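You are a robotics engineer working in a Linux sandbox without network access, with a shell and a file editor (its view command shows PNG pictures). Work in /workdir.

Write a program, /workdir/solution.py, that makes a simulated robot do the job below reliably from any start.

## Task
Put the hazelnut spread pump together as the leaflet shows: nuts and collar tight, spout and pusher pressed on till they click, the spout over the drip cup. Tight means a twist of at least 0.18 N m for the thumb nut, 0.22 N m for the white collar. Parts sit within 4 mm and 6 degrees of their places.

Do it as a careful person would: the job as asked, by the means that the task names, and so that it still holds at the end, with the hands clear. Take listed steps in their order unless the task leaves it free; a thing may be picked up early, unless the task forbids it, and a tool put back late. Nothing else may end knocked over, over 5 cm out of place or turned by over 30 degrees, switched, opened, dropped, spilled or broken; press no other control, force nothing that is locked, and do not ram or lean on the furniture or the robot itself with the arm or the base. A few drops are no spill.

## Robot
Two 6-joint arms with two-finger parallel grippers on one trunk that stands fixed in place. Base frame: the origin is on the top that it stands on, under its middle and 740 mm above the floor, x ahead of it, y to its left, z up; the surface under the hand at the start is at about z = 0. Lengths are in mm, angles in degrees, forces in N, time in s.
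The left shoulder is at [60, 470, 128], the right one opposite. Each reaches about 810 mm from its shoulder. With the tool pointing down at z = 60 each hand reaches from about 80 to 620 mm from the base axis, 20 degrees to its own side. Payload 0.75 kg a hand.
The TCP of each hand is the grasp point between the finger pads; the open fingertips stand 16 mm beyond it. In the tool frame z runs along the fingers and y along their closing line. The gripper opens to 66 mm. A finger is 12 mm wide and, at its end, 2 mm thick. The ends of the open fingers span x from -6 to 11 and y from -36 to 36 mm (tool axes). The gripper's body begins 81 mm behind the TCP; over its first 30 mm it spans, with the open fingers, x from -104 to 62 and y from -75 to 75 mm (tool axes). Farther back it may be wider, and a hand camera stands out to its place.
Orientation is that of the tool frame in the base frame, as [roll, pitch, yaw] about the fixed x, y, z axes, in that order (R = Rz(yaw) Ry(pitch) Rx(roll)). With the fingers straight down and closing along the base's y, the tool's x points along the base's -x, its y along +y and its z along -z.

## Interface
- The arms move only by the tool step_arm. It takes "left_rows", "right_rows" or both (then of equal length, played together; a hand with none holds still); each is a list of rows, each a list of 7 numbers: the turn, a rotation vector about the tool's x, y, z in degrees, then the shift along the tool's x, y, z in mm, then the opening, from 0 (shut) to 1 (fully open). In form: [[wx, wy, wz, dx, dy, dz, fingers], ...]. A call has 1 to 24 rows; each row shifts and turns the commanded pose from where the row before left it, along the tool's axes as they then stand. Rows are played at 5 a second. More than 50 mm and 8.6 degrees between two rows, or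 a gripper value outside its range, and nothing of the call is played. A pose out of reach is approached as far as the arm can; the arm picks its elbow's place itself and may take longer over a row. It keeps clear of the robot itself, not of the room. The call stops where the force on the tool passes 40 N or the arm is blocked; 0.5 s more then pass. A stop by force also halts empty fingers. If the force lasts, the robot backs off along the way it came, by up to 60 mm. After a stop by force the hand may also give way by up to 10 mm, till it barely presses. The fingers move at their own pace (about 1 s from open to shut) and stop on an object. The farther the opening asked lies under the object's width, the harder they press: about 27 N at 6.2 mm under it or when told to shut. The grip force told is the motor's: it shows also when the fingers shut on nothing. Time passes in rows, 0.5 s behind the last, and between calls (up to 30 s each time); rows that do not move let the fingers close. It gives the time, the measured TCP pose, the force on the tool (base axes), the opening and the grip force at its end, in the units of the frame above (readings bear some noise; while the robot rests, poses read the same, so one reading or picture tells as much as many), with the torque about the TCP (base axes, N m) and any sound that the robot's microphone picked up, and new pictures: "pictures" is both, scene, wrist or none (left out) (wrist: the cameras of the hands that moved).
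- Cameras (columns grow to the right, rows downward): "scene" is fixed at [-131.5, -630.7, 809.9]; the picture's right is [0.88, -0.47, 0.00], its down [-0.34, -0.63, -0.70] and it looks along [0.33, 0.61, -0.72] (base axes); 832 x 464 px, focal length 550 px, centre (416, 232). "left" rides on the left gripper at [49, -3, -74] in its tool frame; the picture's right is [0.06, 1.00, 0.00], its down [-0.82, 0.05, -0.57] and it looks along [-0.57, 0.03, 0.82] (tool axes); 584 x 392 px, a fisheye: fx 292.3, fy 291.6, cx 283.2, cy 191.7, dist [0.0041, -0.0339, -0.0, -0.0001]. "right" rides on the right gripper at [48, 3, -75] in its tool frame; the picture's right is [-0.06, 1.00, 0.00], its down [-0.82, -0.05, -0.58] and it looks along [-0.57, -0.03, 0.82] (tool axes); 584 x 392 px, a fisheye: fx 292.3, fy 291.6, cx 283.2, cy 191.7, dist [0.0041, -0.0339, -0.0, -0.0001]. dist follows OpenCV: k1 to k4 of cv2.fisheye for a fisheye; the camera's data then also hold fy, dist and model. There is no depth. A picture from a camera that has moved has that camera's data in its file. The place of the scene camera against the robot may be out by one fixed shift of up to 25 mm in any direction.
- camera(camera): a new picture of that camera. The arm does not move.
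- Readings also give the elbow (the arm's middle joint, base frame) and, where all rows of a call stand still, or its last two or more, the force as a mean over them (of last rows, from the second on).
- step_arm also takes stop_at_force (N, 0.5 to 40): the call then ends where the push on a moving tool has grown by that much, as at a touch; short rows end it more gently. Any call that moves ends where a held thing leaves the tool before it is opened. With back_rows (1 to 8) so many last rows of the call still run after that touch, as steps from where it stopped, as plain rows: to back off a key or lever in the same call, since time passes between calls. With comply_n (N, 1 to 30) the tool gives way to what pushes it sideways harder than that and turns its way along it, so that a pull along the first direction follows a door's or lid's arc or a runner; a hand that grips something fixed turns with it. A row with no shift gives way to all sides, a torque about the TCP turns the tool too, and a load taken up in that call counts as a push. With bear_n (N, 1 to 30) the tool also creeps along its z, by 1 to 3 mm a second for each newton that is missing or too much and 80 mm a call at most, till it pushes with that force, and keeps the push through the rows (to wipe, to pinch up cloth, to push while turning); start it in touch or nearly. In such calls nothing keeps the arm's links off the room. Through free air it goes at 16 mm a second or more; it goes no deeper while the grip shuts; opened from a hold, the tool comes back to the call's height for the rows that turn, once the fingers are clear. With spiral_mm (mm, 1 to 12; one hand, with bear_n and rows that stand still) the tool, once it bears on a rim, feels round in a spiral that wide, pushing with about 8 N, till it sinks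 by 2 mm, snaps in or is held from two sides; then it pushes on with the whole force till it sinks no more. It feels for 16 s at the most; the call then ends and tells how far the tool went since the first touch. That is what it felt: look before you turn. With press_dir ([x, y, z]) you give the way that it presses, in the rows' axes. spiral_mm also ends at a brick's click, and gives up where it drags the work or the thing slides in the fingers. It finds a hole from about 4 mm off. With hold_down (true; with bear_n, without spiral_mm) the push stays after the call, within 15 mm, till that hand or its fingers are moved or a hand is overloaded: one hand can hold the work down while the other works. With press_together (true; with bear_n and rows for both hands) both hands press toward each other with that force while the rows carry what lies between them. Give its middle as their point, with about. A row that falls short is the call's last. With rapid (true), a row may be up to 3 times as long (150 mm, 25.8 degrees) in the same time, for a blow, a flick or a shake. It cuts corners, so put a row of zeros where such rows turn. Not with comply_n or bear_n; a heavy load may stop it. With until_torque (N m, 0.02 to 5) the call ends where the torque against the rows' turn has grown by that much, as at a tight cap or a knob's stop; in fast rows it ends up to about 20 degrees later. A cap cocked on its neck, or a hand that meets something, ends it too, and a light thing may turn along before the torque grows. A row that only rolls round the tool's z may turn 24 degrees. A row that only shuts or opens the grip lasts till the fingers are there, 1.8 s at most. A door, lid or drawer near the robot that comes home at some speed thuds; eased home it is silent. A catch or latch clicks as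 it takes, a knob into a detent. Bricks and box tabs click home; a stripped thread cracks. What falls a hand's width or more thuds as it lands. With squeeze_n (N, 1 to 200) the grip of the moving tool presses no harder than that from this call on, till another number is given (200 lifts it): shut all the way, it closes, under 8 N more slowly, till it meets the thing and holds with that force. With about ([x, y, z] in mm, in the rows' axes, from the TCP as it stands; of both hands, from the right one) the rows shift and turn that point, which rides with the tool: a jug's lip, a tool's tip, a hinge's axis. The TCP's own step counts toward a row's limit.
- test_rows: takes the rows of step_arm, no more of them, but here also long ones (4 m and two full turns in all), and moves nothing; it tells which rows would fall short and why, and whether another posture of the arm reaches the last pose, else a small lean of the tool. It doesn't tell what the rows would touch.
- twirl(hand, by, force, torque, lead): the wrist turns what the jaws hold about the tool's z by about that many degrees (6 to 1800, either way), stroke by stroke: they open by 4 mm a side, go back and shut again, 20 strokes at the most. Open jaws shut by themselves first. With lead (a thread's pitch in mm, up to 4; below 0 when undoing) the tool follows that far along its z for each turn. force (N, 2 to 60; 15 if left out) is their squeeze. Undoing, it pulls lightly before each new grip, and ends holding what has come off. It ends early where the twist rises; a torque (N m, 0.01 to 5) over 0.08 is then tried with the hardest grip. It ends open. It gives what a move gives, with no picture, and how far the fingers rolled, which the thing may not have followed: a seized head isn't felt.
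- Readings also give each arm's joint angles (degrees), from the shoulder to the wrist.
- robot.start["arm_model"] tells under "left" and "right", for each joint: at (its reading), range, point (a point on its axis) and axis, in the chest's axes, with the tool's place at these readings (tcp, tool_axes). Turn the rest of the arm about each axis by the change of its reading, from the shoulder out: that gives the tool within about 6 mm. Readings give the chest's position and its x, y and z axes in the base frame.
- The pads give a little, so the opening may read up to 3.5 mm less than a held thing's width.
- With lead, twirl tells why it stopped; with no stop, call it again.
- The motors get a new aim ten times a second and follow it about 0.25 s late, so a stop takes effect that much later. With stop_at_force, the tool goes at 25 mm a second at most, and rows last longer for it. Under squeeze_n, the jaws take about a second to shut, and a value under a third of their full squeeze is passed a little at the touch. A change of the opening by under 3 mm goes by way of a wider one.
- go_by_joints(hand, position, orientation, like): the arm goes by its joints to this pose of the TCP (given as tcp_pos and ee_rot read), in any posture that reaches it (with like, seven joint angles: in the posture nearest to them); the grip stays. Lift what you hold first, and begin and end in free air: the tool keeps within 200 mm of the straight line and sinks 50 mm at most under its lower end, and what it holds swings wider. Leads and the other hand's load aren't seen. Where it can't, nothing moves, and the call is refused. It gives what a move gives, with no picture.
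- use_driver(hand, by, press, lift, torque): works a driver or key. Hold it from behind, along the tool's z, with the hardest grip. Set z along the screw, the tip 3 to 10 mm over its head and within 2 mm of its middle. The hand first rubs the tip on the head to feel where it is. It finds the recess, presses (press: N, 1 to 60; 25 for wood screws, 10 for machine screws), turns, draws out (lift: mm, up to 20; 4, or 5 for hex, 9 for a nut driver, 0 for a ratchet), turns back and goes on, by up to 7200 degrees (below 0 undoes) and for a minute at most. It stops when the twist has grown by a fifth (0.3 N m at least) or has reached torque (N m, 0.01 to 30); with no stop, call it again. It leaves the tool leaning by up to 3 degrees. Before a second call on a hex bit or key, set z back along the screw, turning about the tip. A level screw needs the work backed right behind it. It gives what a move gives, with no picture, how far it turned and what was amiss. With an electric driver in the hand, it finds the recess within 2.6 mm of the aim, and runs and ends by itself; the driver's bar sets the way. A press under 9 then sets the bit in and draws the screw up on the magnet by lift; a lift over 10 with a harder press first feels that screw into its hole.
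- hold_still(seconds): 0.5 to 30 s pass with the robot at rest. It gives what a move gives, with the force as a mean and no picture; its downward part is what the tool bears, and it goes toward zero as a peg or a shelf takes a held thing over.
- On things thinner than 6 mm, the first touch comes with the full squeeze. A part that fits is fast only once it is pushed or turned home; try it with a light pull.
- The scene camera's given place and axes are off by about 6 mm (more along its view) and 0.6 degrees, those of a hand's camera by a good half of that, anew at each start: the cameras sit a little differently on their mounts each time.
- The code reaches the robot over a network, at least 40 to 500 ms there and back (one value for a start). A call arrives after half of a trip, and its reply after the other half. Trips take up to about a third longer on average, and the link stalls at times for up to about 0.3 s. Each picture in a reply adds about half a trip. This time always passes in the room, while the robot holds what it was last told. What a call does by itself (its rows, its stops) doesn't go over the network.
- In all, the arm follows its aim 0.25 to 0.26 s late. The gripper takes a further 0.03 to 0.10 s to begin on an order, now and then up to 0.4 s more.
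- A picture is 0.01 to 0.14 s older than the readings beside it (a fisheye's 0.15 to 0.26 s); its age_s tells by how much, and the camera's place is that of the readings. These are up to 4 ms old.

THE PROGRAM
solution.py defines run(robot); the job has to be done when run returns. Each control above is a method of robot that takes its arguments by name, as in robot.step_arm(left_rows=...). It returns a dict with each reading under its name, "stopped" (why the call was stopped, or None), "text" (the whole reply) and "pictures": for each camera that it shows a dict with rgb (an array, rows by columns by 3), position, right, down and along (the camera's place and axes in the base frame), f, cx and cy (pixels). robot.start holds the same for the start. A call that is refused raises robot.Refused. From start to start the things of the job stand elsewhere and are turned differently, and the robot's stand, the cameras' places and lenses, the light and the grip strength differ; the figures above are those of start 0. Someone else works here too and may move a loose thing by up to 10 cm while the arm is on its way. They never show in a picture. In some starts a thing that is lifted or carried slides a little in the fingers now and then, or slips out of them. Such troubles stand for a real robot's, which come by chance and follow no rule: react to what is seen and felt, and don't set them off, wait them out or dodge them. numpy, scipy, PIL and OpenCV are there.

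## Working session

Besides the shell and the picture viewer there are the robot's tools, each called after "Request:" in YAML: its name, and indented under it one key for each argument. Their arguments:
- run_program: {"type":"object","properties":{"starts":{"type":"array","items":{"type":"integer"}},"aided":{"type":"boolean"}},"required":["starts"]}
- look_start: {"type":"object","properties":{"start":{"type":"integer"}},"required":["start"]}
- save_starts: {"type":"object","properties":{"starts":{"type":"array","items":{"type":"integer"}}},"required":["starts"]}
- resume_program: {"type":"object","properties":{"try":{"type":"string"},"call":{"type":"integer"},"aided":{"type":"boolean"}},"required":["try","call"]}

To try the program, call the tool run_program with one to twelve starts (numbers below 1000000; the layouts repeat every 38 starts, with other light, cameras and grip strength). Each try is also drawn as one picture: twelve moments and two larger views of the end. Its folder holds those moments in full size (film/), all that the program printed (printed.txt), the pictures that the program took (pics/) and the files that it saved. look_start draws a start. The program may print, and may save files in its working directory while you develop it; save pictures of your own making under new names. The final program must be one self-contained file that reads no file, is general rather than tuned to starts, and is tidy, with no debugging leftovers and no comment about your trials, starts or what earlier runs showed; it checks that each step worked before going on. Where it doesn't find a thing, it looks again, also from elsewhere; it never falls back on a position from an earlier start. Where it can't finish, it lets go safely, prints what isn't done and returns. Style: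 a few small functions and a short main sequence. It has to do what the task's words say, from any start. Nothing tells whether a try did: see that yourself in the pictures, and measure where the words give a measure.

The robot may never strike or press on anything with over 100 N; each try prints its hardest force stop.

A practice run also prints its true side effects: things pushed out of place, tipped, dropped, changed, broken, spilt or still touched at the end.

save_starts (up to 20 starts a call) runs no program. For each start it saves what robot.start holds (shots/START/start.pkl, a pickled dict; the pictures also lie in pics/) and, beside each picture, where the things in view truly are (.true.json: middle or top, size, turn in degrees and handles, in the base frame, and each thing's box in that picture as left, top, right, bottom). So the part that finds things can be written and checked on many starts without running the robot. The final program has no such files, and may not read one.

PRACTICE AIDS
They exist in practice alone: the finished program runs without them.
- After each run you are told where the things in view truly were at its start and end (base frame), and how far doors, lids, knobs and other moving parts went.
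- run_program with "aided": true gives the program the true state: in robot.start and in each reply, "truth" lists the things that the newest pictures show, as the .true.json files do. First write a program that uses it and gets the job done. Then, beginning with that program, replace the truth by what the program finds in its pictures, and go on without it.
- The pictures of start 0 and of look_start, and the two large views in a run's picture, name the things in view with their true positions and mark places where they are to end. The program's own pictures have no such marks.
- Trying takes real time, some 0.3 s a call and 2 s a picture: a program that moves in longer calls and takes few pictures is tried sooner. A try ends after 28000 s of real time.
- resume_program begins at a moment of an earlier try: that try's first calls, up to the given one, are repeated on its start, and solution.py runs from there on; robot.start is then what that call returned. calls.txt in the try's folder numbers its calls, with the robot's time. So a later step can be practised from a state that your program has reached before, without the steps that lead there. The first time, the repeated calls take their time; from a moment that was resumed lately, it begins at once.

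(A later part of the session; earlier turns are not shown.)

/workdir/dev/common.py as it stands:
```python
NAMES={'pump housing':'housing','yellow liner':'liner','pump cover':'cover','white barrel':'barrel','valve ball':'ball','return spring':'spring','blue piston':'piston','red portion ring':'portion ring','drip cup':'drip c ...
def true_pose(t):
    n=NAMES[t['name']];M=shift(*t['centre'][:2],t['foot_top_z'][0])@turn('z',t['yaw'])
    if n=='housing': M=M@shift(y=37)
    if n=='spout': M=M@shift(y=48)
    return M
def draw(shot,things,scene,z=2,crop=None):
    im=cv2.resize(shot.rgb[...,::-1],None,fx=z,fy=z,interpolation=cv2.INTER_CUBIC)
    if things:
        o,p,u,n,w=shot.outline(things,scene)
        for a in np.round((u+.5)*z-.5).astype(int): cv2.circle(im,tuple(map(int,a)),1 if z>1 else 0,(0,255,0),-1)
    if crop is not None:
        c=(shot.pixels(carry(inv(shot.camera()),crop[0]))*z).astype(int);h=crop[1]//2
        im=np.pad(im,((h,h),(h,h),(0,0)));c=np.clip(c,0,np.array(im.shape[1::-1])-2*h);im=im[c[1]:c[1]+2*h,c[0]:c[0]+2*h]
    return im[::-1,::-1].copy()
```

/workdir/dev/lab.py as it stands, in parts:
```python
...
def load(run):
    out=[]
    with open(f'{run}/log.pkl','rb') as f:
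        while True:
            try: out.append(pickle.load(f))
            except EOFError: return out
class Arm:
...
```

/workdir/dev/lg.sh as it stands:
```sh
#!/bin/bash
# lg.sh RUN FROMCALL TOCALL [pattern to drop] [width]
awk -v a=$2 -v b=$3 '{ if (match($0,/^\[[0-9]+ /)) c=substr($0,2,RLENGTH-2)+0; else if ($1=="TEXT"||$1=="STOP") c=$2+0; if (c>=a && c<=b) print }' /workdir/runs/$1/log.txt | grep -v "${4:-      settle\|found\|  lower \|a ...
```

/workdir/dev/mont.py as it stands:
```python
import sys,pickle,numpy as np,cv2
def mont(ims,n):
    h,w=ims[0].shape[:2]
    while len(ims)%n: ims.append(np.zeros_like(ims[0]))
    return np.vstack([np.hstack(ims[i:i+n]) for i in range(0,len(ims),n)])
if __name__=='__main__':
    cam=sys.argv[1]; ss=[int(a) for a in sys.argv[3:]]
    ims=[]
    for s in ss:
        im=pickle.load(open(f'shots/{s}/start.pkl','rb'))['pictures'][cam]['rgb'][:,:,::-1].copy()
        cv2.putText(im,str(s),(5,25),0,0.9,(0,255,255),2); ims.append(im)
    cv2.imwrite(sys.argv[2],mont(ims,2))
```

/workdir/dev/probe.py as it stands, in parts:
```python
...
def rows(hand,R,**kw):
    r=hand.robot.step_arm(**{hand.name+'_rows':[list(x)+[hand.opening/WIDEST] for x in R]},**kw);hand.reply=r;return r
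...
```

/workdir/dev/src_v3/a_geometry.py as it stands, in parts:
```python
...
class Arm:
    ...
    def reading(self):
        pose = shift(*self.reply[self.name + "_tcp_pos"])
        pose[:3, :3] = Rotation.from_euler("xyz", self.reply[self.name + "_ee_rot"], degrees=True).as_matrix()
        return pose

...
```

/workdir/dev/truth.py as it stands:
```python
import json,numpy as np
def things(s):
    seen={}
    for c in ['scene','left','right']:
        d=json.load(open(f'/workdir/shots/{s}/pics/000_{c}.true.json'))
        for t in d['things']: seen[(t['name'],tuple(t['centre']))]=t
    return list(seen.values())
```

```bash
cd /workdir; dev/lg.sh 028_start25 228 600 "found" | grep "strokes"; dev/lg.sh 028_start25 228 600 "found" | grep "settled" | awk '{printf "%s ",$4}'; echo; dev/lg.sh 028_start25 322 338 "found" 170 | head -16;  dev/lg.sh 028_start25 525 530 "found" 250; dev/lg.sh 028_start8 190 600 "      settle\|found \|head pan\|stops so far: [0-9]*'\]\$\|settled" 190 | awk '!/stroke |pump|lower/ || ++n%7==1' | cut -c1-200 | head -36
```

```text
8 2 5 4 2 9 0 2 1 9 1 11 2 3 4 1 7 6 5 6 1 2 6 3 6 2 5 3 
[322 603] settle 1 [0.3 -1.8 0.5] [-0.6 0.8 -0.3] [0. 1. 0.6 0.3 0.1 -0.2] -9.27
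[323 605] settle 2 [1.2 -1.1 4.] [-0.3 0.7 -0.2] [0. 1.2 -0.4 -0.1 0.9 -0.3] -9.22
[324 606] settle 3 [0.8 0.2 -2.8] [-0.4 0.4 0.] [0. 1.3 0.3 -0.1 0.1 -0.2] 2.86
[325 608] settle 4 [-0.1 -0.8 -2.8] [-0.8 0.5 0.1] [0. 1.2 1.1 -0.1 -0.3 -0.1] -5.61
[326 609] settle 5 [0. -0.8 5.9] [-0.6 0.4 0.2] [0. 1.3 0.1 -0.2 0.6 0.] -9.25
[327 611] settle 6 [0.2 0.1 -2.9] [-0.6 0.2 0.1] [-0. 1.3 0.9 -0.1 -0.2 0.] 3.98
[328 612] settle 7 [-0.2 -0.3 -2.7] [-0.7 0.2 0.2] [-0. 1.1 1.9 -0. -1. 0.2] -6.2
[329 614] settle 8 [-0.4 -0.5 1.7] [-0.7 0.3 -0.1] [-0. 1.2 1.8 -0.1 -0.7 0.] -9.24
[330 615] settle 9 [0.1 0.3 3.7] [-0.4 0.1 -0.2] [0. 1.5 0.8 -0.1 0. -0.1] -9.44
[331 617] settle 10 [0.7 1. 3.9] [-0.3 -0.1 -0.2] [-0. 1.6 -0. 0. 0.4 -0.3] 1.05
[332 618] settle 11 [0.2 0.3 -2.1] [-0.5 0.1 0.1] [-0. 1.6 0.6 0. -0.1 -0.1] 1.09
[332 618] settled 11 0.39 -2.12 [-0.5 0.1 0.1]
[334 623] stroke 11 119.64 False 0.04 [-0.2 -0.2 -2.9] [-0.4, -0.4, -0.2] 27.8 | mine [72. -0. 123.4] t0.0 true [71.7 0.5 123.] t0 y-152 [115.0, 131.0]
[337 627] <42> pump 0.5 [0.1 0.1 -0.2 0.6 1.3 -0.6] line:0.00 cove:0.49 drip:0.00 thum:0.49 | mine [71.8 -0.2 123.] t0.3 true [71.7 0.5 123.] t0 y-153 [115.0, 131.0]
[338 630] settle 0 [-1.3 -0.1 0.4] [-0.5 0.1 0.3] [0. 1.6 0.4 0. 0.1 0.1] -2.3
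 TEXT 526 step_arm ['the left upper arm leant on something, up to 65 N', 'hardest press of base, trunk or arm so far: 59 N', 'stops so far: 1']
 STOP 526 stopped in row 14 (left hand): the arm was blocked (upper arm on something outside); the commanded pose is now the measured one
 TEXT 527 step_arm ['the left upper arm leant on something, up to 34 N', 'hardest press of base, trunk or arm so far: 59 N', 'stops so far: 1']
 TEXT 528 go_by_joints ['the left upper arm leant on something, up to 46 N', 'hardest press of base, trunk or arm so far: 59 N', 'stops so far: 1']
 TEXT 529 step_arm ['the left upper arm leant on something, up to 47 N', 'hardest press of base, trunk or arm so far: 59 N', 'stops so far: 1']
[190 333] lower 5.68 push 0.23 [1. -0.8 0.4 -0.8] [-0. -0.7 -0.2] [0. 0.5 -0.2 0.2 0.4 -0.] [0.7, -2.8, 2.9] | mine [0.8 0.6 124.2] t0.5 true [1. 0. 126.] t1 y0 [113.0, 140.0]
[193 335] <27> load 0.5 43.6 [0.2 1. 0. -0. 0.2 -0.2] | mine [0.1 0.7 117.1] t0.5 true [0. 0. 119.] t0 y0 [107.0, 131.0]
saved step2.pkl at call 196
[196 339] == thumb nut 4.1 left (([39. , 26.9, 98.6, 25.6, 26.4, -44.6]), 436.7) (([60. , 42.6, 46.6, -0.7, 58.5, -1.9]), 576.6) lean 32.0
[207 355] <31> on table 0.56 [1.4 0.5 -0.] | mine-true [0.4 2.9 -0.] t0.0/0
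[211 361] <32> on table 0.3 [-1.2 0.9 -0.] | mine-true [-0.9 3.8 -0.] t0.0/0
[214 365] <33> load 0.58 25.7 [0.4 2.6 -0.6 -0.7 -0. 2.8] | mine [-131.8 63.3 63.8] t3.0 true [-131. 63. 64.] t0 y103 [56.0, 72.0]
[218 371] <34> load 0.58 25.7 [0.1 -0.1 -0.2 -0. 0.1 0.2] | mine [68.2 -1.7 184.7] t2.1 true [70. -1. 184.] t5 y103 [174.0, 193.0]
[218 371] <35> over 0.6 [-0. -0. 0. 0. 0.1 -0.] | mine [68.1 -1.8 184.7] t2.1 true [70. -1. 184.] t5 y103 [174.0, 193.0]
[224 381] lower 20.27 push -4.77 [0.4 0.] [-0.1 -0.1 -0.3] [-0. 0.5 0.7 -0. 0.1 0.2] [-5.1, 8.9, -0.6] | mine [71.9 0.4 141.3] t0.1 true [73. 1. 141.] t3 y104 [132.0, 149.0]
[231 393] lower 14.44 push 9.03 [1.4 -2.5] [-0. -0.8 0.1] [-0. 0.6 -0.8 -0.1 0.5 0.1] [6.4, -11.1, 11.9] | mine [74.4 1.3 135.4] t0.7 true [76. 2. 135.] t2 y103 [127.0, 143.0]
[241 417] <36> load 0.57 25.7 [-0.2 6.4 0.5 -0.6 -0.2 -0.2] | mine [-129.9 64.2 68.6] t4.2 true [-130. 64. 69.] t4 y102 [60.0, 78.0]
[246 425] lower 2.52 push -0.21 [-0.5 -0.7] [0.2 0.2 -0.] [0. 0.3 -0.1 0.4 0.4 -0.5] [0.7, -0.6, 3.5] | mine [-130.5 62.6 12.4] t0.2 true [-130. 62. 13.] t1 y102 [4.0, 21.0]
[312 522] == thumb nut 3.93 left (([38.6, 26.8, 98.8, 25.9, 26.5, -45.3]), 436.2) (([60.2, 41.9, 47.9, -0.6, 58.1, -2.2]), 574.6) lean 32.0
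[323 553] <39> on table 0.53 [0.6 -0.1 -0.] | mine-true [-0.2 2.8 -0.] t0.0/0
[328 560] <40> on table 0.3 [-1.1 0.7 -0.] | mine-true [-1.2 3.5 -0.] t0.0/0
[331 564] <41> load 0.57 25.9 [0.1 2. -0.1 -1.1 0.1 3.3] | mine [-134.3 62.9 61.7] t2.3 true [-134. 62. 62.] t0 y102 [54.0, 70.0]
[335 570] <42> load 0.57 25.9 [0.1 0.7 -0.2 0. 0. -0.1] | mine [69.8 0.8 181.3] t1.2 true [71. 1. 181.] t4 y103 [171.0, 190.0]
[335 570] <43> over 0.6 [-0. -0. 0. 0.1 -0. -0.] | mine [69.7 0.8 181.3] t1.2 true [71. 1. 181.] t4 y103 [171.0, 190.0]
[337 574] lower 19.09 push -0.63 [-0.2 0.] [-0.2 -0.5 -0.1] [0. 0.7 -0.1 -0.2 0.1 0.1] [-0.7, 2.5, 2.4] | mine [71.9 -0.2 140.1] t0.4 true [73. 0. 139.] t3 y103 [130.0, 148.0]
[344 586] lower 6.67 push 9.8 [-0.1 -0.3] [-0. -0.2 -0.2] [-0. 0.5 -0.4 0.2 0.8 -0.] [1.7, -2.2, 13.4] | mine [70.8 -0.6 127.7] t0.1 true [72. 0. 127.] t0 y103 [119.0, 135.0]
[345 586] <44> load 0.53 25.9 [0.1 2.5 -0.1 0. 0. -0.5] | mine [70.4 -0.9 128.] t2.5 true [72. 0. 127.] t0 y103 [119.0, 135.0]
[348 590] strokes right -150 150 0.0 (([48.5, 29.8, 64.1, -1.6, 86.9, -1.5]), 542.9)
[394 676] stroke 3 299.34 False 0.03 [-0.7 0.8 -1.6] [4.7, 5.7, 3.8] 25.8 | mine [72.3 0. 124.3] t0.4 true [72. 0. 124.] t0 y-10 [116.0, 132.0]
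 STOP 422 stopped in row 15 (right hand): the torque grew by the amount asked; the commanded pose is now the measured one
[439 760] tighten [0.0, 0.14, 0.2, 0.19, 0.17, 0.12, 0.05] 0.06 26.9 | mine [72.3 -0.2 121.] t0.4 true [72. 0. 121.] t0 y86 [113.0, 129.0]
[442 764] <50> pump 0.61 [-0. -0. 0. 0.1 -0.2 0.] line:0.00 cove:0.55 drip:0.60 thum:0.50 | mine [72.4 0. 121.] t0.4 true [72. 0. 121.] t0 y86 [113.0, 129.0]
[449 773] tighten [0.0, 0.04, 0.28, 0.33] 0.06 25.7 | mine [72.4 0. 121.] t0.4 true [72. 0. 121.] t0 y81 [113.0, 129.0]
[457 783] tighten [0.0, -0.08] 0.06 26.2 | mine [72.4 0.1 121.] t0.4 true [72. 0. 121.] t0 y81 [113.0, 129.0]
 STOP 463 stopped in row 2 (right hand): the torque grew by the amount asked; the commanded pose is now the measured one
[474 805] tighten [0.0, 0.01, 0.08, 0.27, 0.33] 0.06 26.3 | mine [72.3 0.1 121.] t0.4 true [72. 0. 121.] t0 y79 [113.0, 129.0]
saved step3.pkl at call 477
[477 808] == thumb nut 0.89 left (([11.7, 2.6, 130.1, -0.9, 39.1, -0.9]), 306.4) (([52.3, 31.2, 61.4, -0.7, 79.4, -0.2]), 548.0) lean 8.0
[491 833] <56> on table 0.54 [-0.3 0.6 -0.] | mine-true [-1.5 0.8 -0.] t0.0/0
[495 839] <57> on table 0.33 [-0.5 0.1 -0.] | mine-true [-2. 1. -0.] t0.0/0
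[498 843] <58> load 0.56 26.0 [0. 2.6 -0. -1.5 -0. 3.2] | mine-true [-0.2 0.9 -3.] t1.8/1
```

View /workdir/runs/028_start25/film.png

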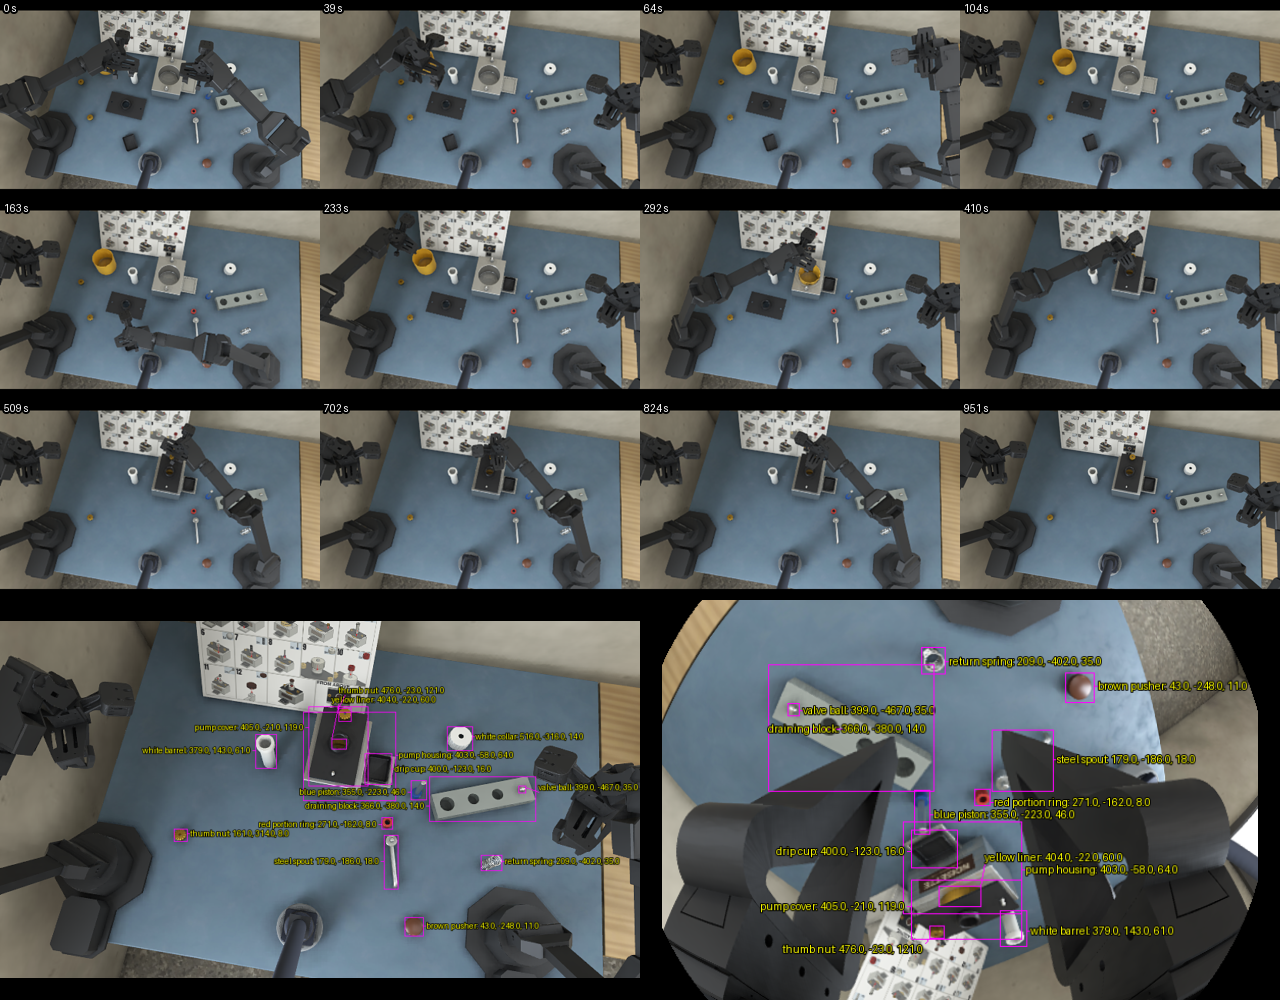

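```bash
cd /workdir; a=$(grep -m1 "== collar" runs/028_start2/log.txt | sed 's/^\[\([0-9]*\).*/\1/'); dev/lg.sh 028_start2 $a 600 "      settle\|found \|head pan\|stops so far: [0-9]*'\]\$\|settled\|on table" 200 | sed 's/ cove:.*| mine/ | mine/; s/\(lower [^ ]* push [^ ]*\|press [^ ]* push [^ ]*\).*| mine/\1 | mine/' | awk '!/lower|press / || /push [3-9]|push [0-9][0-9]/ || ++n%5==1' | head -64
```

```text
[300 524] <45> pump 0.73 [-0.1 -0. 0.2 0.1 -0.3 0.3] | mine [0. -0. 38.] t0.1 true [-1.3 2. 37.] t13 y-7 [27.0, 47.0]
saved step8.pkl at call 300
[300 524] == collar 1.68 right (([13.5, -4.1, 141.7, 6.9, 20.9, -11.7]), 253.5) (([57.4, 28. , 66.6, 0.4, 63.7, -2.2]), 536.4) lean 24.0
[307 535] <46> pump 0.68 [0.1 -0. 0.1 -0.2 0.6 -0.3] | mine [0. -0. 38.] t0.1 true [-1.3 2. 37.] t13 y-7 [27.0, 47.0]
[307 535] <47> pump 0.68 [0.1 -0. 0.1 -0.2 0.6 -0.3] | mine [0. -0. 38.] t0.1 true [-1.3 2. 37.] t13 y-7 [27.0, 47.0]
[318 554] <50> load 0.55 52.8 [-0.3 0.4 0.4 -0.6 -0.2 1.4] | mine-true [8. 4.4 -1.1] t0.9/1
[322 563] <51> load 0.48 52.8 [-0.2 -0.2 0.2 -0.1 0. 0.3] | mine [1.6 -0.7 203.9] t0.3 true [2.6 -2. 204.] t1 y-44 [190.0, 219.0]
[322 563] <52> over 0.62 [-0. 0. -0. 0.1 0.1 -0.1] | mine [1.5 -0.8 203.9] t0.3 true [2.6 -2. 204.] t1 y-44 [190.0, 219.0]
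[327 571] lower 55.03 push -0.33 | mine [1. 0.3 190.] t0.6 true [2.6 -0. 190.] t1 y-44 [175.0, 205.0]
[332 578] lower 44.97 push -0.17 | mine [1. 0.5 180.] t0.8 true [2.6 -0. 180.] t2 y-44 [165.0, 195.0]
[337 586] lower 18.27 push -0.02 | mine [1.2 0.6 153.3] t1.3 true [2.6 -0. 153.] t2 y-44 [138.0, 169.0]
[343 593] <53> load 0.47 52.8 [0.4 1.6 -0.5 -0. 0.1 -0.4] | mine [-0.8 -0.6 141.5] t0.8 true [0.6 -1. 141.] t1 y-44 [126.0, 156.0]
[346 598] <54> pump 0.58 [-0.1 0.2 0.1 0.4 -0.6 -0.4] | mine [0. -0. 38.] t0.2 true [1.6 -0. 37.] t13 y-8 [27.0, 47.0]
[346 598] strokes left -150 150 0.0 (([56.4, 43. , 37.4, 0.1, 99.2, 2.2]), 590.0)
[354 616] <55> pump 0.62 [0.1 -0.4 -0.3 3. -2.3 -0.1] | mine [0. -0. 38.] t0.2 true [1.6 -0. 37.] t13 y-8 [27.0, 47.0]
[361 632] stroke 0 299.7 False 0.06 [0.5 0.4 -3.5] [7.1, -9.3, 12.6] 52.7 | mine [-0.4 0.1 143.4] t0.2 true [-0.4 0. 139.] t1 y16 [124.0, 153.0]
[370 651] stroke 1 299.11 False 0.06 [1.2 1.1 -2.6] [14.7, -21.5, 7.1] 52.9 | mine [-0. 0. 142.5] t0.2 true [-1.4 0. 137.] t1 y77 [123.0, 151.0]
 STOP 378 stopped in row 8 (left hand): the torque grew by the amount asked; the commanded pose is now the measured one
[379 668] stroke 2 133.9 True -0.71 [-1.5 2. -0.4] [-0.6, 4.7, -6.1] 53.0 | mine [-0. 0. 140.] t0.2 true [0.6 -0. 135.] t0 y-57 [121.0, 149.0]
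[382 671] <56> pump 0.52 [0.1 0.1 0.3 -0.7 0.3 0.2] | mine [0. -0. 38.] t0.1 true [-0.4 0. 37.] t12 y-7 [27.0, 47.0]
[390 683] tighten [0.0, 0.3, 0.29, 0.63] 0.06 52.9 | mine [-0.4 -0.2 137.9] t0.5 true [0.6 -0. 135.] t0 y-59 [121.0, 149.0]
[393 686] <57> pump 0.5 [-0.2 0.2 -0.3 -0. -0.1 0.6] | mine [0. -0. 38.] t0.2 true [-0.4 0. 37.] t13 y-8 [27.0, 47.0]
[400 698] tighten [0.0, 0.38, 0.22] 0.06 53.5 | mine [0.1 -0.6 138.8] t0.2 true [0.6 -0. 135.] t0 y-59 [121.0, 149.0]
[403 701] <58> pump 0.65 [0.2 -0.3 0. 0.1 0.7 -0.8] | mine [0. -0. 38.] t0.2 true [-0.4 0. 37.] t14 y-9 [26.0, 48.0]
saved step9.pkl at call 403
[403 701] == portion ring 2.97 right (([11.8, -15.6, 155.3, 10.2, 19. , -16.5]), 186.9) (([57.5, 27.3, 65.5, 0.1, 65.6, -1.9]), 539.0) lean 24.0
[413 719] <59> pump 0.66 [-0.1 0.4 -0.2 -3.9 1.3 -0.5] | mine [0. -0. 38.] t0.2 true [-0.4 0. 37.] t14 y-9 [26.0, 48.0]
[413 719] <60> pump 0.66 [-0.1 0.4 -0.2 -3.9 1.3 -0.5] | mine [0. -0. 38.] t0.2 true [-0.4 0. 37.] t14 y-9 [26.0, 48.0]
[424 738] <63> load 0.65 22.8 [-0.2 2. 0.3 -0.9 -0.2 1.8] | mine-true [7.6 4.5 -1.4] t0.6/1
[428 747] <64> load 0.61 22.8 [-0.2 0.1 0.2 0.1 0. -0.2] | mine [3.7 0.3 236.6] t1.5 true [5.6 -1.1 236.] t3 y-154 [227.0, 245.0]
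[428 747] <65> over 0.68 [-0. 0. -0. -0. 0.2 0.] | mine [3.7 0.1 236.6] t1.5 true [5.6 -1.1 236.] t3 y-154 [227.0, 245.0]
[431 752] lower 50.72 push -4.62 | mine [1. 0.6 207.7] t0.6 true [2.6 -1. 207.] t3 y-154 [198.0, 215.0]
[436 760] lower 26.06 push 0.97 | mine [0.3 0.1 183.] t0.3 true [1.6 -1. 182.] t2 y-154 [174.0, 191.0]
[441 767] lower 1.08 push 3.72 | mine [-0.8 1. 158.] t0.9 true [0.6 -0. 157.] t3 y-154 [149.0, 166.0]
[442 767] <66> load 0.51 22.8 [0.5 -4.4 -0.2 -2.7 -0.2 4.9] | mine [-5.2 3.8 155.1] t5.3 true [0.6 -0. 157.] t3 y-154 [149.0, 166.0]
[445 772] <67> pump 0.66 [-0.2 -0.1 0.1 1. -0.3 0.4] | mine [0. -0. 38.] t0.3 true [-0.4 0. 37.] t14 y-9 [26.0, 48.0]
saved step10.pkl at call 445
[445 772] == spout 2.91 right (([76.6, -11.9, 145.2, -33.5, 52.2, 110.8]), 236.7) (([57.3, 28.3, 53.8, 0.4, 76.1, -1.6]), 564.5) lean 24.0
[452 783] <68> pump 0.69 [0.2 0. -0.2 -0.5 0.1 0.6] | mine [0. -0. 38.] t0.1 true [-0.4 0. 37.] t14 y-9 [26.0, 48.0]
[452 783] <69> pump 0.69 [0.2 0. -0.2 -0.5 0.1 0.6] | mine [0. -0. 38.] t0.1 true [-0.4 0. 37.] t14 y-9 [26.0, 48.0]
[463 802] <72> load 0.35 8.9 [0.7 2.6 0.6 -3.2 -0.3 5.5] | mine-true [11.3 0.3 -3.2] t3.1/2
[467 811] <73> load 0.55 8.9 [-0.4 -5.8 -0.1 4.1 0.3 -5.1] | mine [5. -48.6 236.] t6.1 true [5.8 -51.1 237.] t3 y1 [216.0, 257.0]
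[467 811] <74> over 0.63 [-0. -0. 0. 0.2 -0. -0.2] | mine [4.8 -48.6 236.1] t6.1 true [5.8 -51.1 237.] t3 y1 [216.0, 257.0]
[471 818] press 21.09 push 3.1 | mine [0.8 -46.2 217.5] t0.8 true [2.8 -48.1 218.] t3 y1 [198.0, 239.0]
[472 820] press 19.41 push 2.85 | mine [1.3 -45.9 215.8] t0.9 true [2.8 -48.1 216.] t2 y1 [196.0, 236.0]
[477 827] press 13.6 push 1.39 | mine [0.1 -47.1 210.] t0.9 true [1.8 -49. 210.] t2 y1 [190.0, 231.0]
[482 834] press 1.71 push -9.07 | mine [0.9 -47.2 197.8] t0.6 true [1.8 -49. 198.] t2 y1 [178.0, 218.0]
 TEXT 485 step_arm ['heard: snap']
[486 843] press -0.11 push 3.06 | mine [0.7 -46.5 195.8] t1.1 true [2.8 -48.1 195.] t0 y1 [177.0, 214.0]
[488 846] press -0.11 push 6.89 | mine [0.7 -46.6 195.8] t1.1 true [2.8 -48.1 195.] t0 y1 [176.0, 214.0]
[491 853] press -1.42 push -0.2 | mine [1.7 -46.8 194.5] t1.0 true [3.8 -48.1 195.] t1 y3 [176.0, 214.0]
[492 854] press -1.58 push 11.95 | mine [1.1 -46.5 194.3] t1.2 true [3.8 -48.1 195.] t0 y3 [176.0, 214.0]
[493 856] press -1.55 push 16.63 | mine [1.1 -46.5 194.2] t1.4 true [3.8 -48.1 195.] t0 y3 [176.0, 214.0]
[494 857] press -1.51 push 5.97 | mine [1.5 -47.1 194.5] t1.0 true [3.8 -49.1 195.] t1 y3 [176.0, 214.0]
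[495 858] press -1.56 push 8.2 | mine [1.2 -47.1 194.7] t0.7 true [3.8 -49.1 195.] t1 y3 [176.0, 214.0]
[496 860] press -1.59 push 15.5 | mine [1.3 -47.1 194.6] t0.6 true [3.8 -48.1 195.] t1 y3 [176.0, 214.0]
[497 861] press -1.6 push 13.77 | mine [1.5 -47.2 194.6] t0.5 true [3.8 -49.1 195.] t1 y3 [176.0, 214.0]
[498 863] press -1.59 push 18.35 | mine [1.3 -47.1 194.6] t0.6 true [3.8 -48.1 195.] t1 y3 [176.0, 214.0]
[500 869] press -1.91 push 24.86 | mine [1.8 -46.9 194.2] t0.5 true [3.8 -48.1 195.] t1 y3 [176.0, 214.0]
[501 870] pressed -1.98 33.72 0 | mine [1.2 -46.7 194.2] t0.6 true [3.8 -48.1 195.] t1 y3 [176.0, 214.0]
[502 872] ease 14.01 -9.06 | mine [-3. -44. 209.2] t2.8 true [0.8 -46. 211.] t1 y4 [192.0, 231.0]
 TEXT 506 step_arm ['stops so far: 1, the hardest at 48 N']
 STOP 506 stopped in row 20 (right hand): the force on the tool passed its limit at 48 N (the readings are from after the stop); the commanded pose is now the m
 TEXT 507 step_arm ['stops so far: 2, the hardest at 48 N']
```

```bash
cd /workdir; dev/lg.sh 028_start8 218 240 "found \|head pan\|stops so far: [0-9]*'\]\$" 230 | head -24; dev/lg.sh 028_start8 336 345 "found" 230;  a=$(grep -m1 "== portion" runs/028_start6/log.txt | sed 's/^\[\([0-9]*\).*/\1/'); dev/lg.sh 028_start6 $a 600 "      settle\|found \|head pan\|settled\|lower\|pump" 200 | awk '!/meet the/ || ++n%40==1' | head -20; dev/lg.sh 028_start6 0 600 "found" | grep "stroke\|tighten" | cut -c1-190
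```

```text
[218 371] <34> load 0.58 25.7 [0.1 -0.1 -0.2 -0. 0.1 0.2] | mine [68.2 -1.7 184.7] t2.1 true [70. -1. 184.] t5 y103 [174.0, 193.0]
[218 371] <35> over 0.6 [-0. -0. 0. 0. 0.1 -0.] | mine [68.1 -1.8 184.7] t2.1 true [70. -1. 184.] t5 y103 [174.0, 193.0]
[218 371] settle 0 [-1.6 3.5 44.7] [0.2 -2.2 0.1] [-0.1 0.4 -0.2 0.1 0.9 -0.4] 0.21
[219 374] settle 1 [0.7 -0.6 9.2] [-0.1 -1.1 -0.3] [-0. 0.1 0.3 -0.1 0.1 0.] 0.67
[220 376] settle 2 [-0. -0.8 1.9] [0.1 -0.3 0.1] [-0. 0.5 -0.3 0. 0.5 -0.1] -2.06
[221 377] settle 3 [-0.8 0.4 -4.7] [0.2 0.1 0.1] [-0.1 0.5 0.5 0.2 -0. -0.3] -0.15
[222 378] settle 4 [-1.6 1.7 -5.9] [0.2 0.6 0.1] [-0. 0.5 1.3 0.3 -0.3 -0.4] -7.6
[223 380] settle 5 [0.3 0.1 1.2] [-0. -0.1 -0.3] [-0.1 0.5 1.2 0.2 -0.4 -0.] -5.73
[223 380] settled 5 0.33 1.17 [-0. -0.1 -0.3]
[223 380] lower 20.17 push -5.73 [0.3 0.1] [-0. -0.1 -0.3] [-0.1 0.5 1.2 0.2 -0.4 -0.] [-6.1, 9.9, -3.6] | mine [71.8 0.3 141.2] t0.2 true [73. 1. 141.] t3 y104 [132.0, 149.0]
[224 381] lower 20.27 push -4.77 [0.4 0.] [-0.1 -0.1 -0.3] [-0. 0.5 0.7 -0. 0.1 0.2] [-5.1, 8.9, -0.6] | mine [71.9 0.4 141.3] t0.1 true [73. 1. 141.] t3 y104 [132.0, 149.0]
[225 382] lower 20.9 push -1.23 [1. -1.1] [-0.1 -0.5 -0.3] [-0. 0.5 0.3 -0.1 0.1 0.4] [-0.6, 0.6, 2.8] | mine [73. 1. 141.9] t0.4 true [74. 2. 141.] t3 y104 [132.0, 150.0]
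[226 383] lower 16.44 push -6.44 [0.4 0.1] [-0.1 0.2 0.1] [-0. 0.7 0.1 -0.1 0.5 0.2] [-8.1, 14.4, -4.1] | mine [72. 0.4 137.4] t0.3 true [73. 1. 137.] t2 y103 [128.0, 145.0]
[227 385] lower 14.85 push 1.2 [0.3 -0.6] [-0.1 0.1 0.1] [0. 0.8 -0.2 -0.2 0.6 0.3] [3.7, -5.0, 5.8] | mine [72.6 0.3 135.9] t0.2 true [74. 1. 135.] t3 y103 [126.0, 144.0]
[228 386] lower 14.98 push 4.11 [0.7 -1.3] [-0.1 -0.2 0.1] [0. 0.8 -0.5 -0.2 0.7 0.3] [3.6, -5.9, 8.5] | mine [73.3 0.6 136.] t0.1 true [75. 2. 135.] t3 y103 [126.0, 144.0]
[229 390] lower 14.89 push -3.84 [0.8 -1.4] [-0.1 -0.4 0.1] [0. 0.6 -0.1 -0.3 0.2 0.3] [-5.8, 10.5, 0.1] | mine [73.3 0.7 135.9] t0.4 true [75. 2. 135.] t2 y103 [127.0, 144.0]
[230 392] lower 14.8 push -0.64 [0.7 -1.4] [-0. -0.4 0.1] [-0. 0.6 -0.5 -0.1 0.7 0.1] [-2.8, 5.4, 3.9] | mine [73.3 0.7 135.8] t0.3 true [75. 2. 135.] t2 y103 [127.0, 144.0]
[231 393] lower 14.44 push 9.03 [1.4 -2.5] [-0. -0.8 0.1] [-0. 0.6 -0.8 -0.1 0.5 0.1] [6.4, -11.1, 11.9] | mine [74.4 1.3 135.4] t0.7 true [76. 2. 135.] t2 y103 [127.0, 143.0]
[232 397] lower 14.38 push 1.93 [1.6 -3.] [-0.2 -1.3 0.1] [0. 0.3 -0. -0.3 -0.4 0.3] [-1.9, 2.5, 3.2] | mine [74.9 1.5 135.4] t1.2 true [76. 2. 135.] t2 y103 [127.0, 143.0]
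[233 399] lower 14.37 push 2.65 [1.4 -2.9] [-0.2 -1.3 0.1] [0.1 0.3 -0.5 -0.3 0.2 0.2] [0.3, 0.2, 5.5] | mine [74.7 1.3 135.4] t1.1 true [76. 2. 135.] t2 y103 [127.0, 143.0]
[234 400] lower 14.37 push 5.74 [1.4 -2.9] [-0.2 -1.3 0.1] [0.1 0.2 -0.9 -0.3 0.6 0.2] [1.8, -3.0, 9.3] | mine [74.7 1.3 135.4] t1.1 true [76. 2. 135.] t2 y103 [127.0, 143.0]
[235 404] lower 13.75 push 4.74 [2.2 -4.4] [-0.2 -2.1 0.2] [0.1 0. -0.1 -0.3 -0.8 0.3] [2.0, -3.9, 8.7] | mine [76.2 2. 134.8] t1.9 true [77. 3. 135.] t3 y103 [126.0, 144.0]
[236 409] lower 13.74 push 5.0 [1.9 -4.3] [-0.1 -2. 0.2] [0. 0. -0.2 -0.2 -0.6 0.2] [2.0, -3.0, 7.4] | mine [76.1 1.7 134.7] t1.8 true [77. 3. 135.] t3 y103 [126.0, 144.0]
[336 573] settle 1 [-2.4 -0.5 4.6] [0.4 -0.5 0.] [0. 0.6 -0.3 0.1 0.3 -0.2] 0.44
[337 574] settle 2 [-0.2 0. 0.1] [-0.2 -0.5 -0.1] [0. 0.7 -0.1 -0.2 0.1 0.1] -0.63
[337 574] settled 2 0.17 0.09 [-0.2 -0.5 -0.1]
[337 574] lower 19.09 push -0.63 [-0.2 0.] [-0.2 -0.5 -0.1] [0. 0.7 -0.1 -0.2 0.1 0.1] [-0.7, 2.5, 2.4] | mine [71.9 -0.2 140.1] t0.4 true [73. 0. 139.] t3 y103 [130.0, 148.0]
[338 575] lower 17.2 push 0.29 [-0.2 -0.3] [-0.2 -0.6 -0.1] [0.1 0.6 0. -0.2 -0.1 0.2] [2.1, -2.2, 4.2] | mine [72.2 -0.2 138.2] t0.5 true [74. 0. 137.] t3 y103 [129.0, 146.0]
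[339 577] lower 15.28 push -0.15 [0.3 0.] [-0.4 -0.4 -0.] [0.1 0.7 -0.3 -0.3 0.2 0.3] [1.6, -2.0, 3.4] | mine [71.9 0.2 136.3] t0.3 true [73. 1. 136.] t3 y103 [127.0, 144.0]
[340 578] lower 14.27 push 5.37 [-0.1 0.3] [-0.4 -0.3 -0.] [0.1 0.6 -0.5 -0.3 0.6 0.3] [2.0, -3.3, 9.8] | mine [71.6 -0.1 135.3] t0.3 true [73. 0. 134.] t3 y103 [125.0, 143.0]
[341 582] lower 8.45 push -5.5 [0. 0.] [0. -0. 0.] [-0.1 0.7 0.3 0.2 0.1 -0.2] [-6.9, 11.6, -1.8] | mine [70.5 -0.5 129.4] t0.2 true [72. 0. 129.] t2 y103 [121.0, 137.0]
[342 584] lower 6.66 push 1.92 [0. -0.3] [-0. -0.1 -0.2] [-0.1 0.7 0.2 0.2 0.1 -0.] [-0.3, -1.6, 7.3] | mine [70.8 -0.5 127.7] t0.2 true [72. 0. 127.] t0 y103 [119.0, 135.0]
[343 585] lower 6.66 push 1.02 [0. -0.3] [-0. -0.1 -0.2] [-0.1 0.6 -0.2 0.2 0.5 -0.] [-4.5, 9.7, 4.4] | mine [70.8 -0.5 127.7] t0.2 true [72. 0. 127.] t0 y103 [119.0, 135.0]
[344 586] lower 6.67 push 9.8 [-0.1 -0.3] [-0. -0.2 -0.2] [-0. 0.5 -0.4 0.2 0.8 -0.] [1.7, -2.2, 13.4] | mine [70.8 -0.6 127.7] t0.1 true [72. 0. 127.] t0 y103 [119.0, 135.0]
[345 586] <44> load 0.53 25.9 [0.1 2.5 -0.1 0. 0. -0.5] | mine [70.4 -0.9 128.] t2.5 true [72. 0. 127.] t0 y103 [119.0, 135.0]
saved step9.pkl at call 373
[373 698] == portion ring 4.48 right (([38.4, -7.3, 147.5, 5.9, 63. , -167.6]), 226.1) (([51.5, 23.5, 72.1, 0.7, 60.5, -6.5]), 522.7) lean 24.0
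[385 721] <62> on table 0.76 [-1.7 -0.5 0.] | mine-true [-2. 0. -0.] t0.0/0
 TEXT 386 step_arm ["right hand : row 5 (row 5: the arm would meet the robot's body; short by 3.0 mm and 0.0 degrees)"]
 TEXT 413 step_arm ['right hand : row 11 (row 11: joint 5 at its end (1 is at the shoulder); short by 19.0 mm and 0.0 degrees)']
[469 861] == portion ring 4.41 right (([38.5, -7.3, 147.6, 6. , 63. , -167.5]), 225.8) (([51.5, 23.3, 72.3, 0.7, 60.5, -6.7]), 522.2) lean 24.0
[481 900] <65> on table 0.76 [-1. -0.7 -0.] | mine-true [-1.8 0.1 -0.] t0.0/0
[485 906] <66> on table 0.65 [-0.8 -0.3 0.] | mine-true [-2.7 -0.2 -0.] t0.0/0
[488 911] <67> load 0.7 22.0 [-0.2 1.5 0.2 0.2 -0.1 -0.8] | mine-true [-2.8 -0.5 0.3] t3.3/2
[493 924] <68> load 0.65 21.9 [0.6 0.2 -0.7 -0.1 0.1 0.8] | mine [3.7 -2.3 237.5] t1.9 true [5.1 -3.4 237.] t3 y-109 [228.0, 245.0]
[493 924] <69> over 0.64 [0. 0. -0. -0.2 0.2 0.2] | mine [3.9 -2.5 237.3] t1.9 true [5.1 -3.4 237.] t3 y-109 [228.0, 245.0]
[508 948] <70> load 0.36 21.9 [-0.1 2.7 0.1 1.8 0. -2.9] | mine [2.5 0.2 159.7] t2.1 true [0.7 1.2 157.] t2 y-110 [149.0, 166.0]
saved step10.pkl at call 511
[511 952] ferry? inf 6.06
[511 952] == ferry spout right [134.5 73.3 0.] lean 24.0
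[515 962] <72> on table 0.03 [5.9 -8.7 -0.] | mine-true [35.5 -78.9 0.5] t0.0/0
[328 609] strokes right -150 150 3.0 (([52.3, 43.6, 36.9, -2.1, 96.5, -0.2]), 590.9)
[340 636] stroke 0 300.03 False 0.08 [-0.6 -0.5 -2.4] [4.3, 3.5, 3.5] 54.4 | mine [0.6 -0.7 143.4] t0.4 true [-0.6 -0.7 140.] t1 y-101 [125.0, 155.0]
[346 652] stroke 1 299.43 False 0.07 [-0.8 0.8 -2.4] [4.7, 7.3, 2.3] 53.4 | mine [-0. 0. 142.5] t0.2 true [1.4 -0.9 139.] t2 y-38 [124.0, 154.0]
[352 665] stroke 2 140.15 True -0.95 [-1.7 -0.9 -2.6] [-2.8, -0.9, -0.7] 53.5 | mine [-0. 0. 140.] t0.2 true [-0.6 -0.7 135.] t0 y-176 [121.0, 149.0]
[362 681] tighten [0.0, 0.73] 0.07 54.5 | mine [0.3 0.5 137.8] t0.3 true [0.5 0.2 135.] t0 y-177 [121.0, 149.0]
[370 694] tighten [0.0, 0.65] 0.07 54.5 | mine [0.5 0.1 138.5] t0.2 true [-0.5 0.3 135.] t0 y-178 [121.0, 149.0]
```

```bash
cd /workdir; grep -l "twirl" runs/*/calls.txt; grep -l "spiral" runs/*/calls.txt; grep -h "twirl\|spiral" runs/*/calls.txt | cut -c1-260 | head -12; cd dev; cat > crops.py <<'E'
import sys,cv2,numpy as np,re
from mont import mont
ims=[]
for a in sys.argv[1:]:
    run,ks=a.split(':');run=run.replace('_','_start')
    for k in eval('list(np.r_['+ks+'])'):
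        im=cv2.imread(f'/workdir/runs/{run}/n{k:03d}.jpg')[220:560,424:784];im=cv2.resize(im,None,fx=1.25,fy=1.25,interpolation=cv2.INTER_CUBIC);cv2.putText(im,f"{run.split('start')[1]}:{k}",(5,22),0,.7,(0,255,255),2);ims.append(im)
cv2.imwrite('/tmp/a.png',mont(ims,4))
E
python3 crops.py 028_8:33,58 028_2:50,63,72 028_0:41,32,14
```

```text
runs/012_start0/calls.txt
runs/013_start0/calls.txt
runs/021_start0/calls.txt
169 280.9 s twirl
171 283.1 s twirl
173 285.2 s twirl
175 287.4 s twirl
78 135.3 s twirl
80 137.4 s twirl
82 139.6 s twirl
211 333.9 s twirl
214 370.7 s twirl
```

View /tmp/a.png

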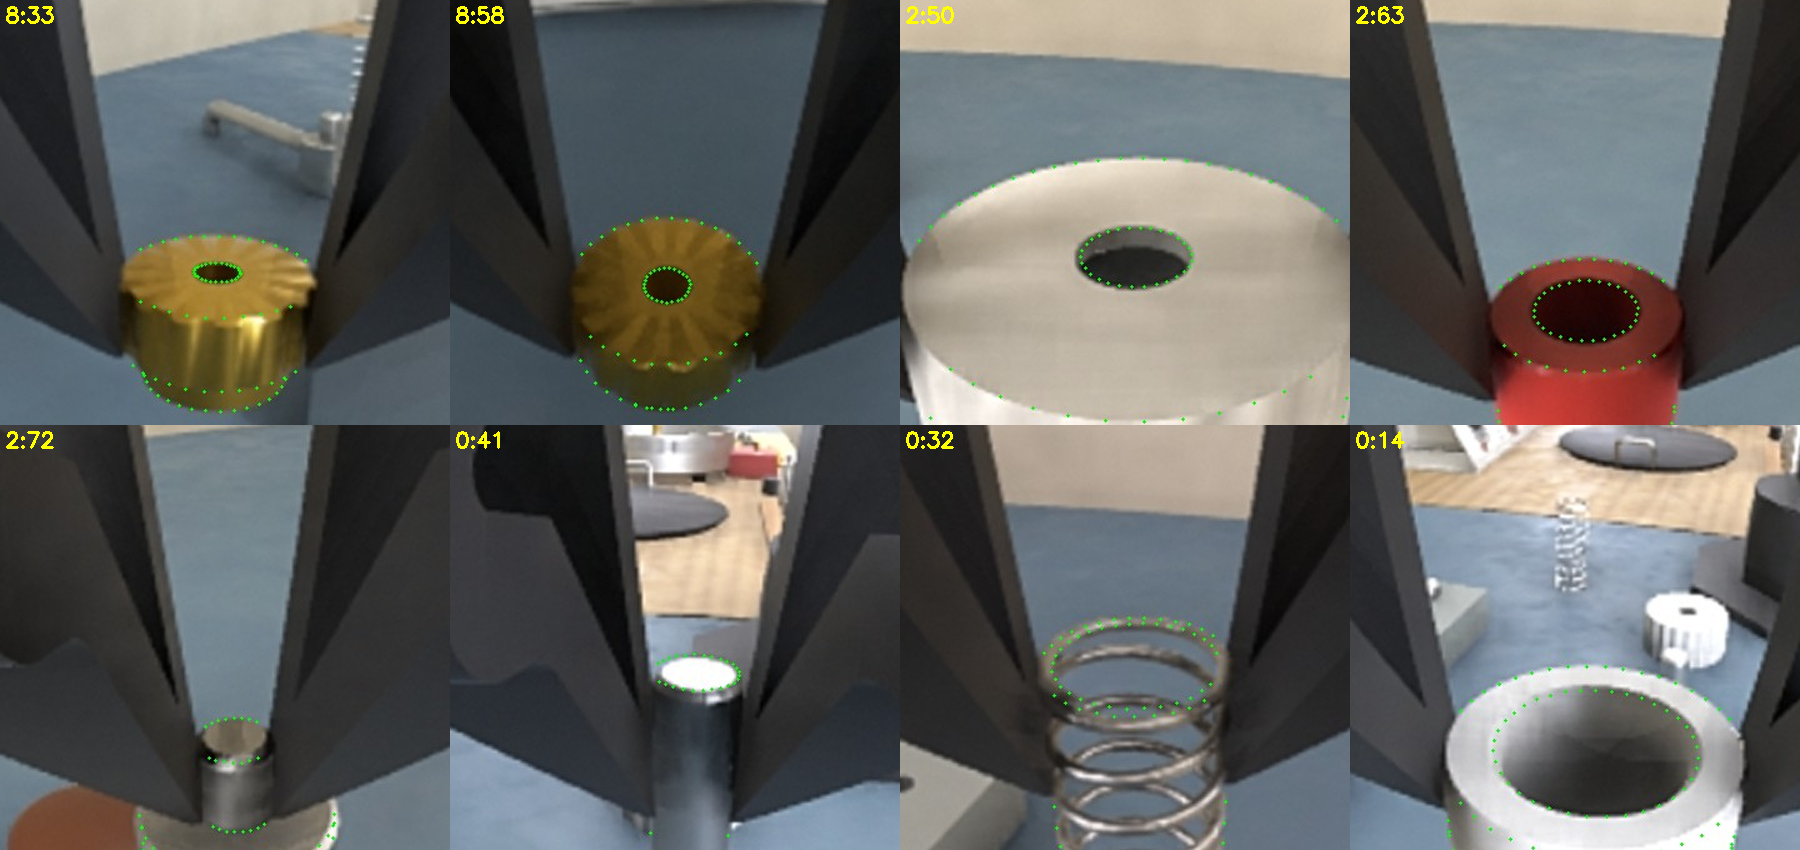

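```bash
cd /workdir/dev; sed -n '/^class Log/,$p' lab.py | head -30; cat > t_tw.py <<'E'
from env import *
for run,h,a,b in (('028_start25','right',405,513),('028_start8','right',420,477)):
    L=load('/workdir/runs/'+run);out=[]
    for i,(n,kw,r) in enumerate(L):
        if a<=i<=b and h+'_ft_torque' in r:
            A=Arm.__new__(Arm);A.name=h;A.side=SIDES[h];A.reply=r;rows=kw.get(h+'_rows',[[0]*7])
            tw=-np.dot(r[h+'_ft_torque'],A.reading()[:3,2]);sh=rows[-1][6]==0
            if sh and n=='step_arm': out.append(f"{sum(x[2] for x in rows):.0f}:{r[h+'_joint angles'][-1]:.1f}/{tw:.2f}")
            elif out and out[-1]!='|': out.append('|')
    print(run,' '.join(out))
    T=[];prev=None
    for i,(n,kw,r) in enumerate(L):
        if 'left_ft_torque' in r:
            A.name='left';A.side=1;A.reply=r;tw=-np.dot(r['left_ft_torque'],A.reading()[:3,2])
            if prev and prev[0]==r['left_joint angles']: T.append(tw-prev[1])
            prev=(r['left_joint angles'],tw)
    print('noise',np.std(T)/2**.5,len(T),[k for k in r if k.startswith('left')])
E
OMP_NUM_THREADS=1 python3 t_tw.py
```

```text
class Log:
    def __init__(s,robot): s.robot=robot;s.start=robot.start;s.Refused=robot.Refused;s.f=open('log.pkl','wb');pickle.dump(('start',{},robot.start),s.f)
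    def __getattr__(s,n):
        def f(**kw):
            r=getattr(s.robot,n)(**kw);pickle.dump((n,kw,r),s.f);s.f.flush();return r
        return f
def load(run):
    out=[]
    with open(f'{run}/log.pkl','rb') as f:
        while True:
            try: out.append(pickle.load(f))
            except EOFError: return out
class Arm:
    def __init__(s,robot,h):
        s.robot=robot;s.h=h;s.r=robot.start;s.M=pose(s.r,h);s.g=1.;s.cam=inv(s.M)@campose(robot.start['pictures'][h]) if h in robot.start['pictures'] else None
    def play(s,Ms,still=2,pictures=None,**kw):
        rows=[]
        for M in Ms:
            D=inv(s.M)@M;rows.append([*map(float,rotvec(D[:3,:3])),*map(float,D[:3,3]),s.g]);s.M=M
        rows+=[[0,0,0,0,0,0,s.g]]*still
        while rows:
            k=dict(kw)
            if len(rows)<=24 and pictures: k['pictures']=pictures
            s.r=s.robot.step_arm(**{s.h+'_rows':rows[:24]},**k);rows=rows[24:]
            if s.r['stopped']: print('STOP',s.r['stopped']);break
        return s.r
    def line(s,M,step=40,**kw):
        v=rotvec(s.M[:3,:3].T@M[:3,:3]);d=M[:3,3]-s.M[:3,3]
        n=int(max(1,np.ceil(np.linalg.norm(d)/step),np.ceil(np.linalg.norm(v)/8)))
        return s.play([T(s.M[:3,:3]@rv(v*i/n),s.M[:3,3]+d*i/n) for i in range(1,n+1)],**kw)
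028_start25 0:-61.7/-0.02 120:36.8/-0.16 0:36.5/-0.00 | 0:-26.6/0.00 4:-22.2/0.06 4:-17.7/0.10 4:-13.5/0.14 4:-9.1/0.17 4:-4.7/0.18 4:-0.5/0.22 4:4.1/0.24 4:8.8/0.17 4:13.5/0.08 | 0:-26.3/-0.03 4:-21.5/-0.07 | 0:-61.1/0.00 120:-49.8/-0.14 0:-50.2/-0.01 | 0:-26.6/0.00 4:-22.3/0.00 4:-17.8/0.01 4:-13.3/0.06 4:-9.6/0.22 4:-5.2/0.30 4:-1.0/0.33 4:3.3/0.33 4:8.2/0.31 4:12.3/0.41 | 0:-26.3/-0.01 4:-22.5/0.19 4:-17.7/0.11 | 0:-60.8/0.04 120:-55.5/-0.07 1:-55.6/0.04 | 0:-26.4/0.01 4:-22.8/0.20 4:-18.2/0.16 4:-13.7/0.20 4:-9.2/0.23 4:-4.7/0.18 4:-0.1/0.12 | 0:-25.5/-0.08 4:-22.1/0.21 4:-17.7/0.18 4:-13.3/0.25 4:-8.8/0.26 4:-4.5/0.25 4:0.4/0.31 4:4.8/0.30 4:9.2/0.20 |
noise 0.022325827899306882 306 ['left_tcp_pos', 'left_ee_rot', 'left_ft_force', 'left_mean force', 'left_ft_torque', 'left_finger_gap', 'left_gripper_force', 'left_joint angles', 'left_elbow', "left joints allow a turn about the tool's z of"]
028_start8 0:-150.9/-0.03 212:-30.8/-0.19 -0:-31.5/-0.16 | 0:-25.9/0.04 4:-22.2/0.20 4:-17.7/0.25 4:-13.1/0.24 4:-8.8/0.23 4:-3.9/0.18 4:0.8/0.11 | 0:-26.2/-0.02 4:-22.4/0.10 4:-18.7/0.33 4:-14.4/0.39 | 0:-26.0/0.03 4:-21.8/-0.02 | 0:-151.1/0.05 212:-149.7/-0.07 1:-150.0/0.13 | 0:-25.9/-0.02 4:-22.2/0.07 4:-17.8/0.13 4:-14.0/0.33 4:-9.9/0.39 |
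noise 0.020482483118260997 166 ['left_tcp_pos', 'left_ee_rot', 'left_ft_force', 'left_mean force', 'left_ft_torque', 'left_finger_gap', 'left_gripper_force', 'left_joint angles', 'left_elbow', "left joints allow a turn about the tool's z of"]
```

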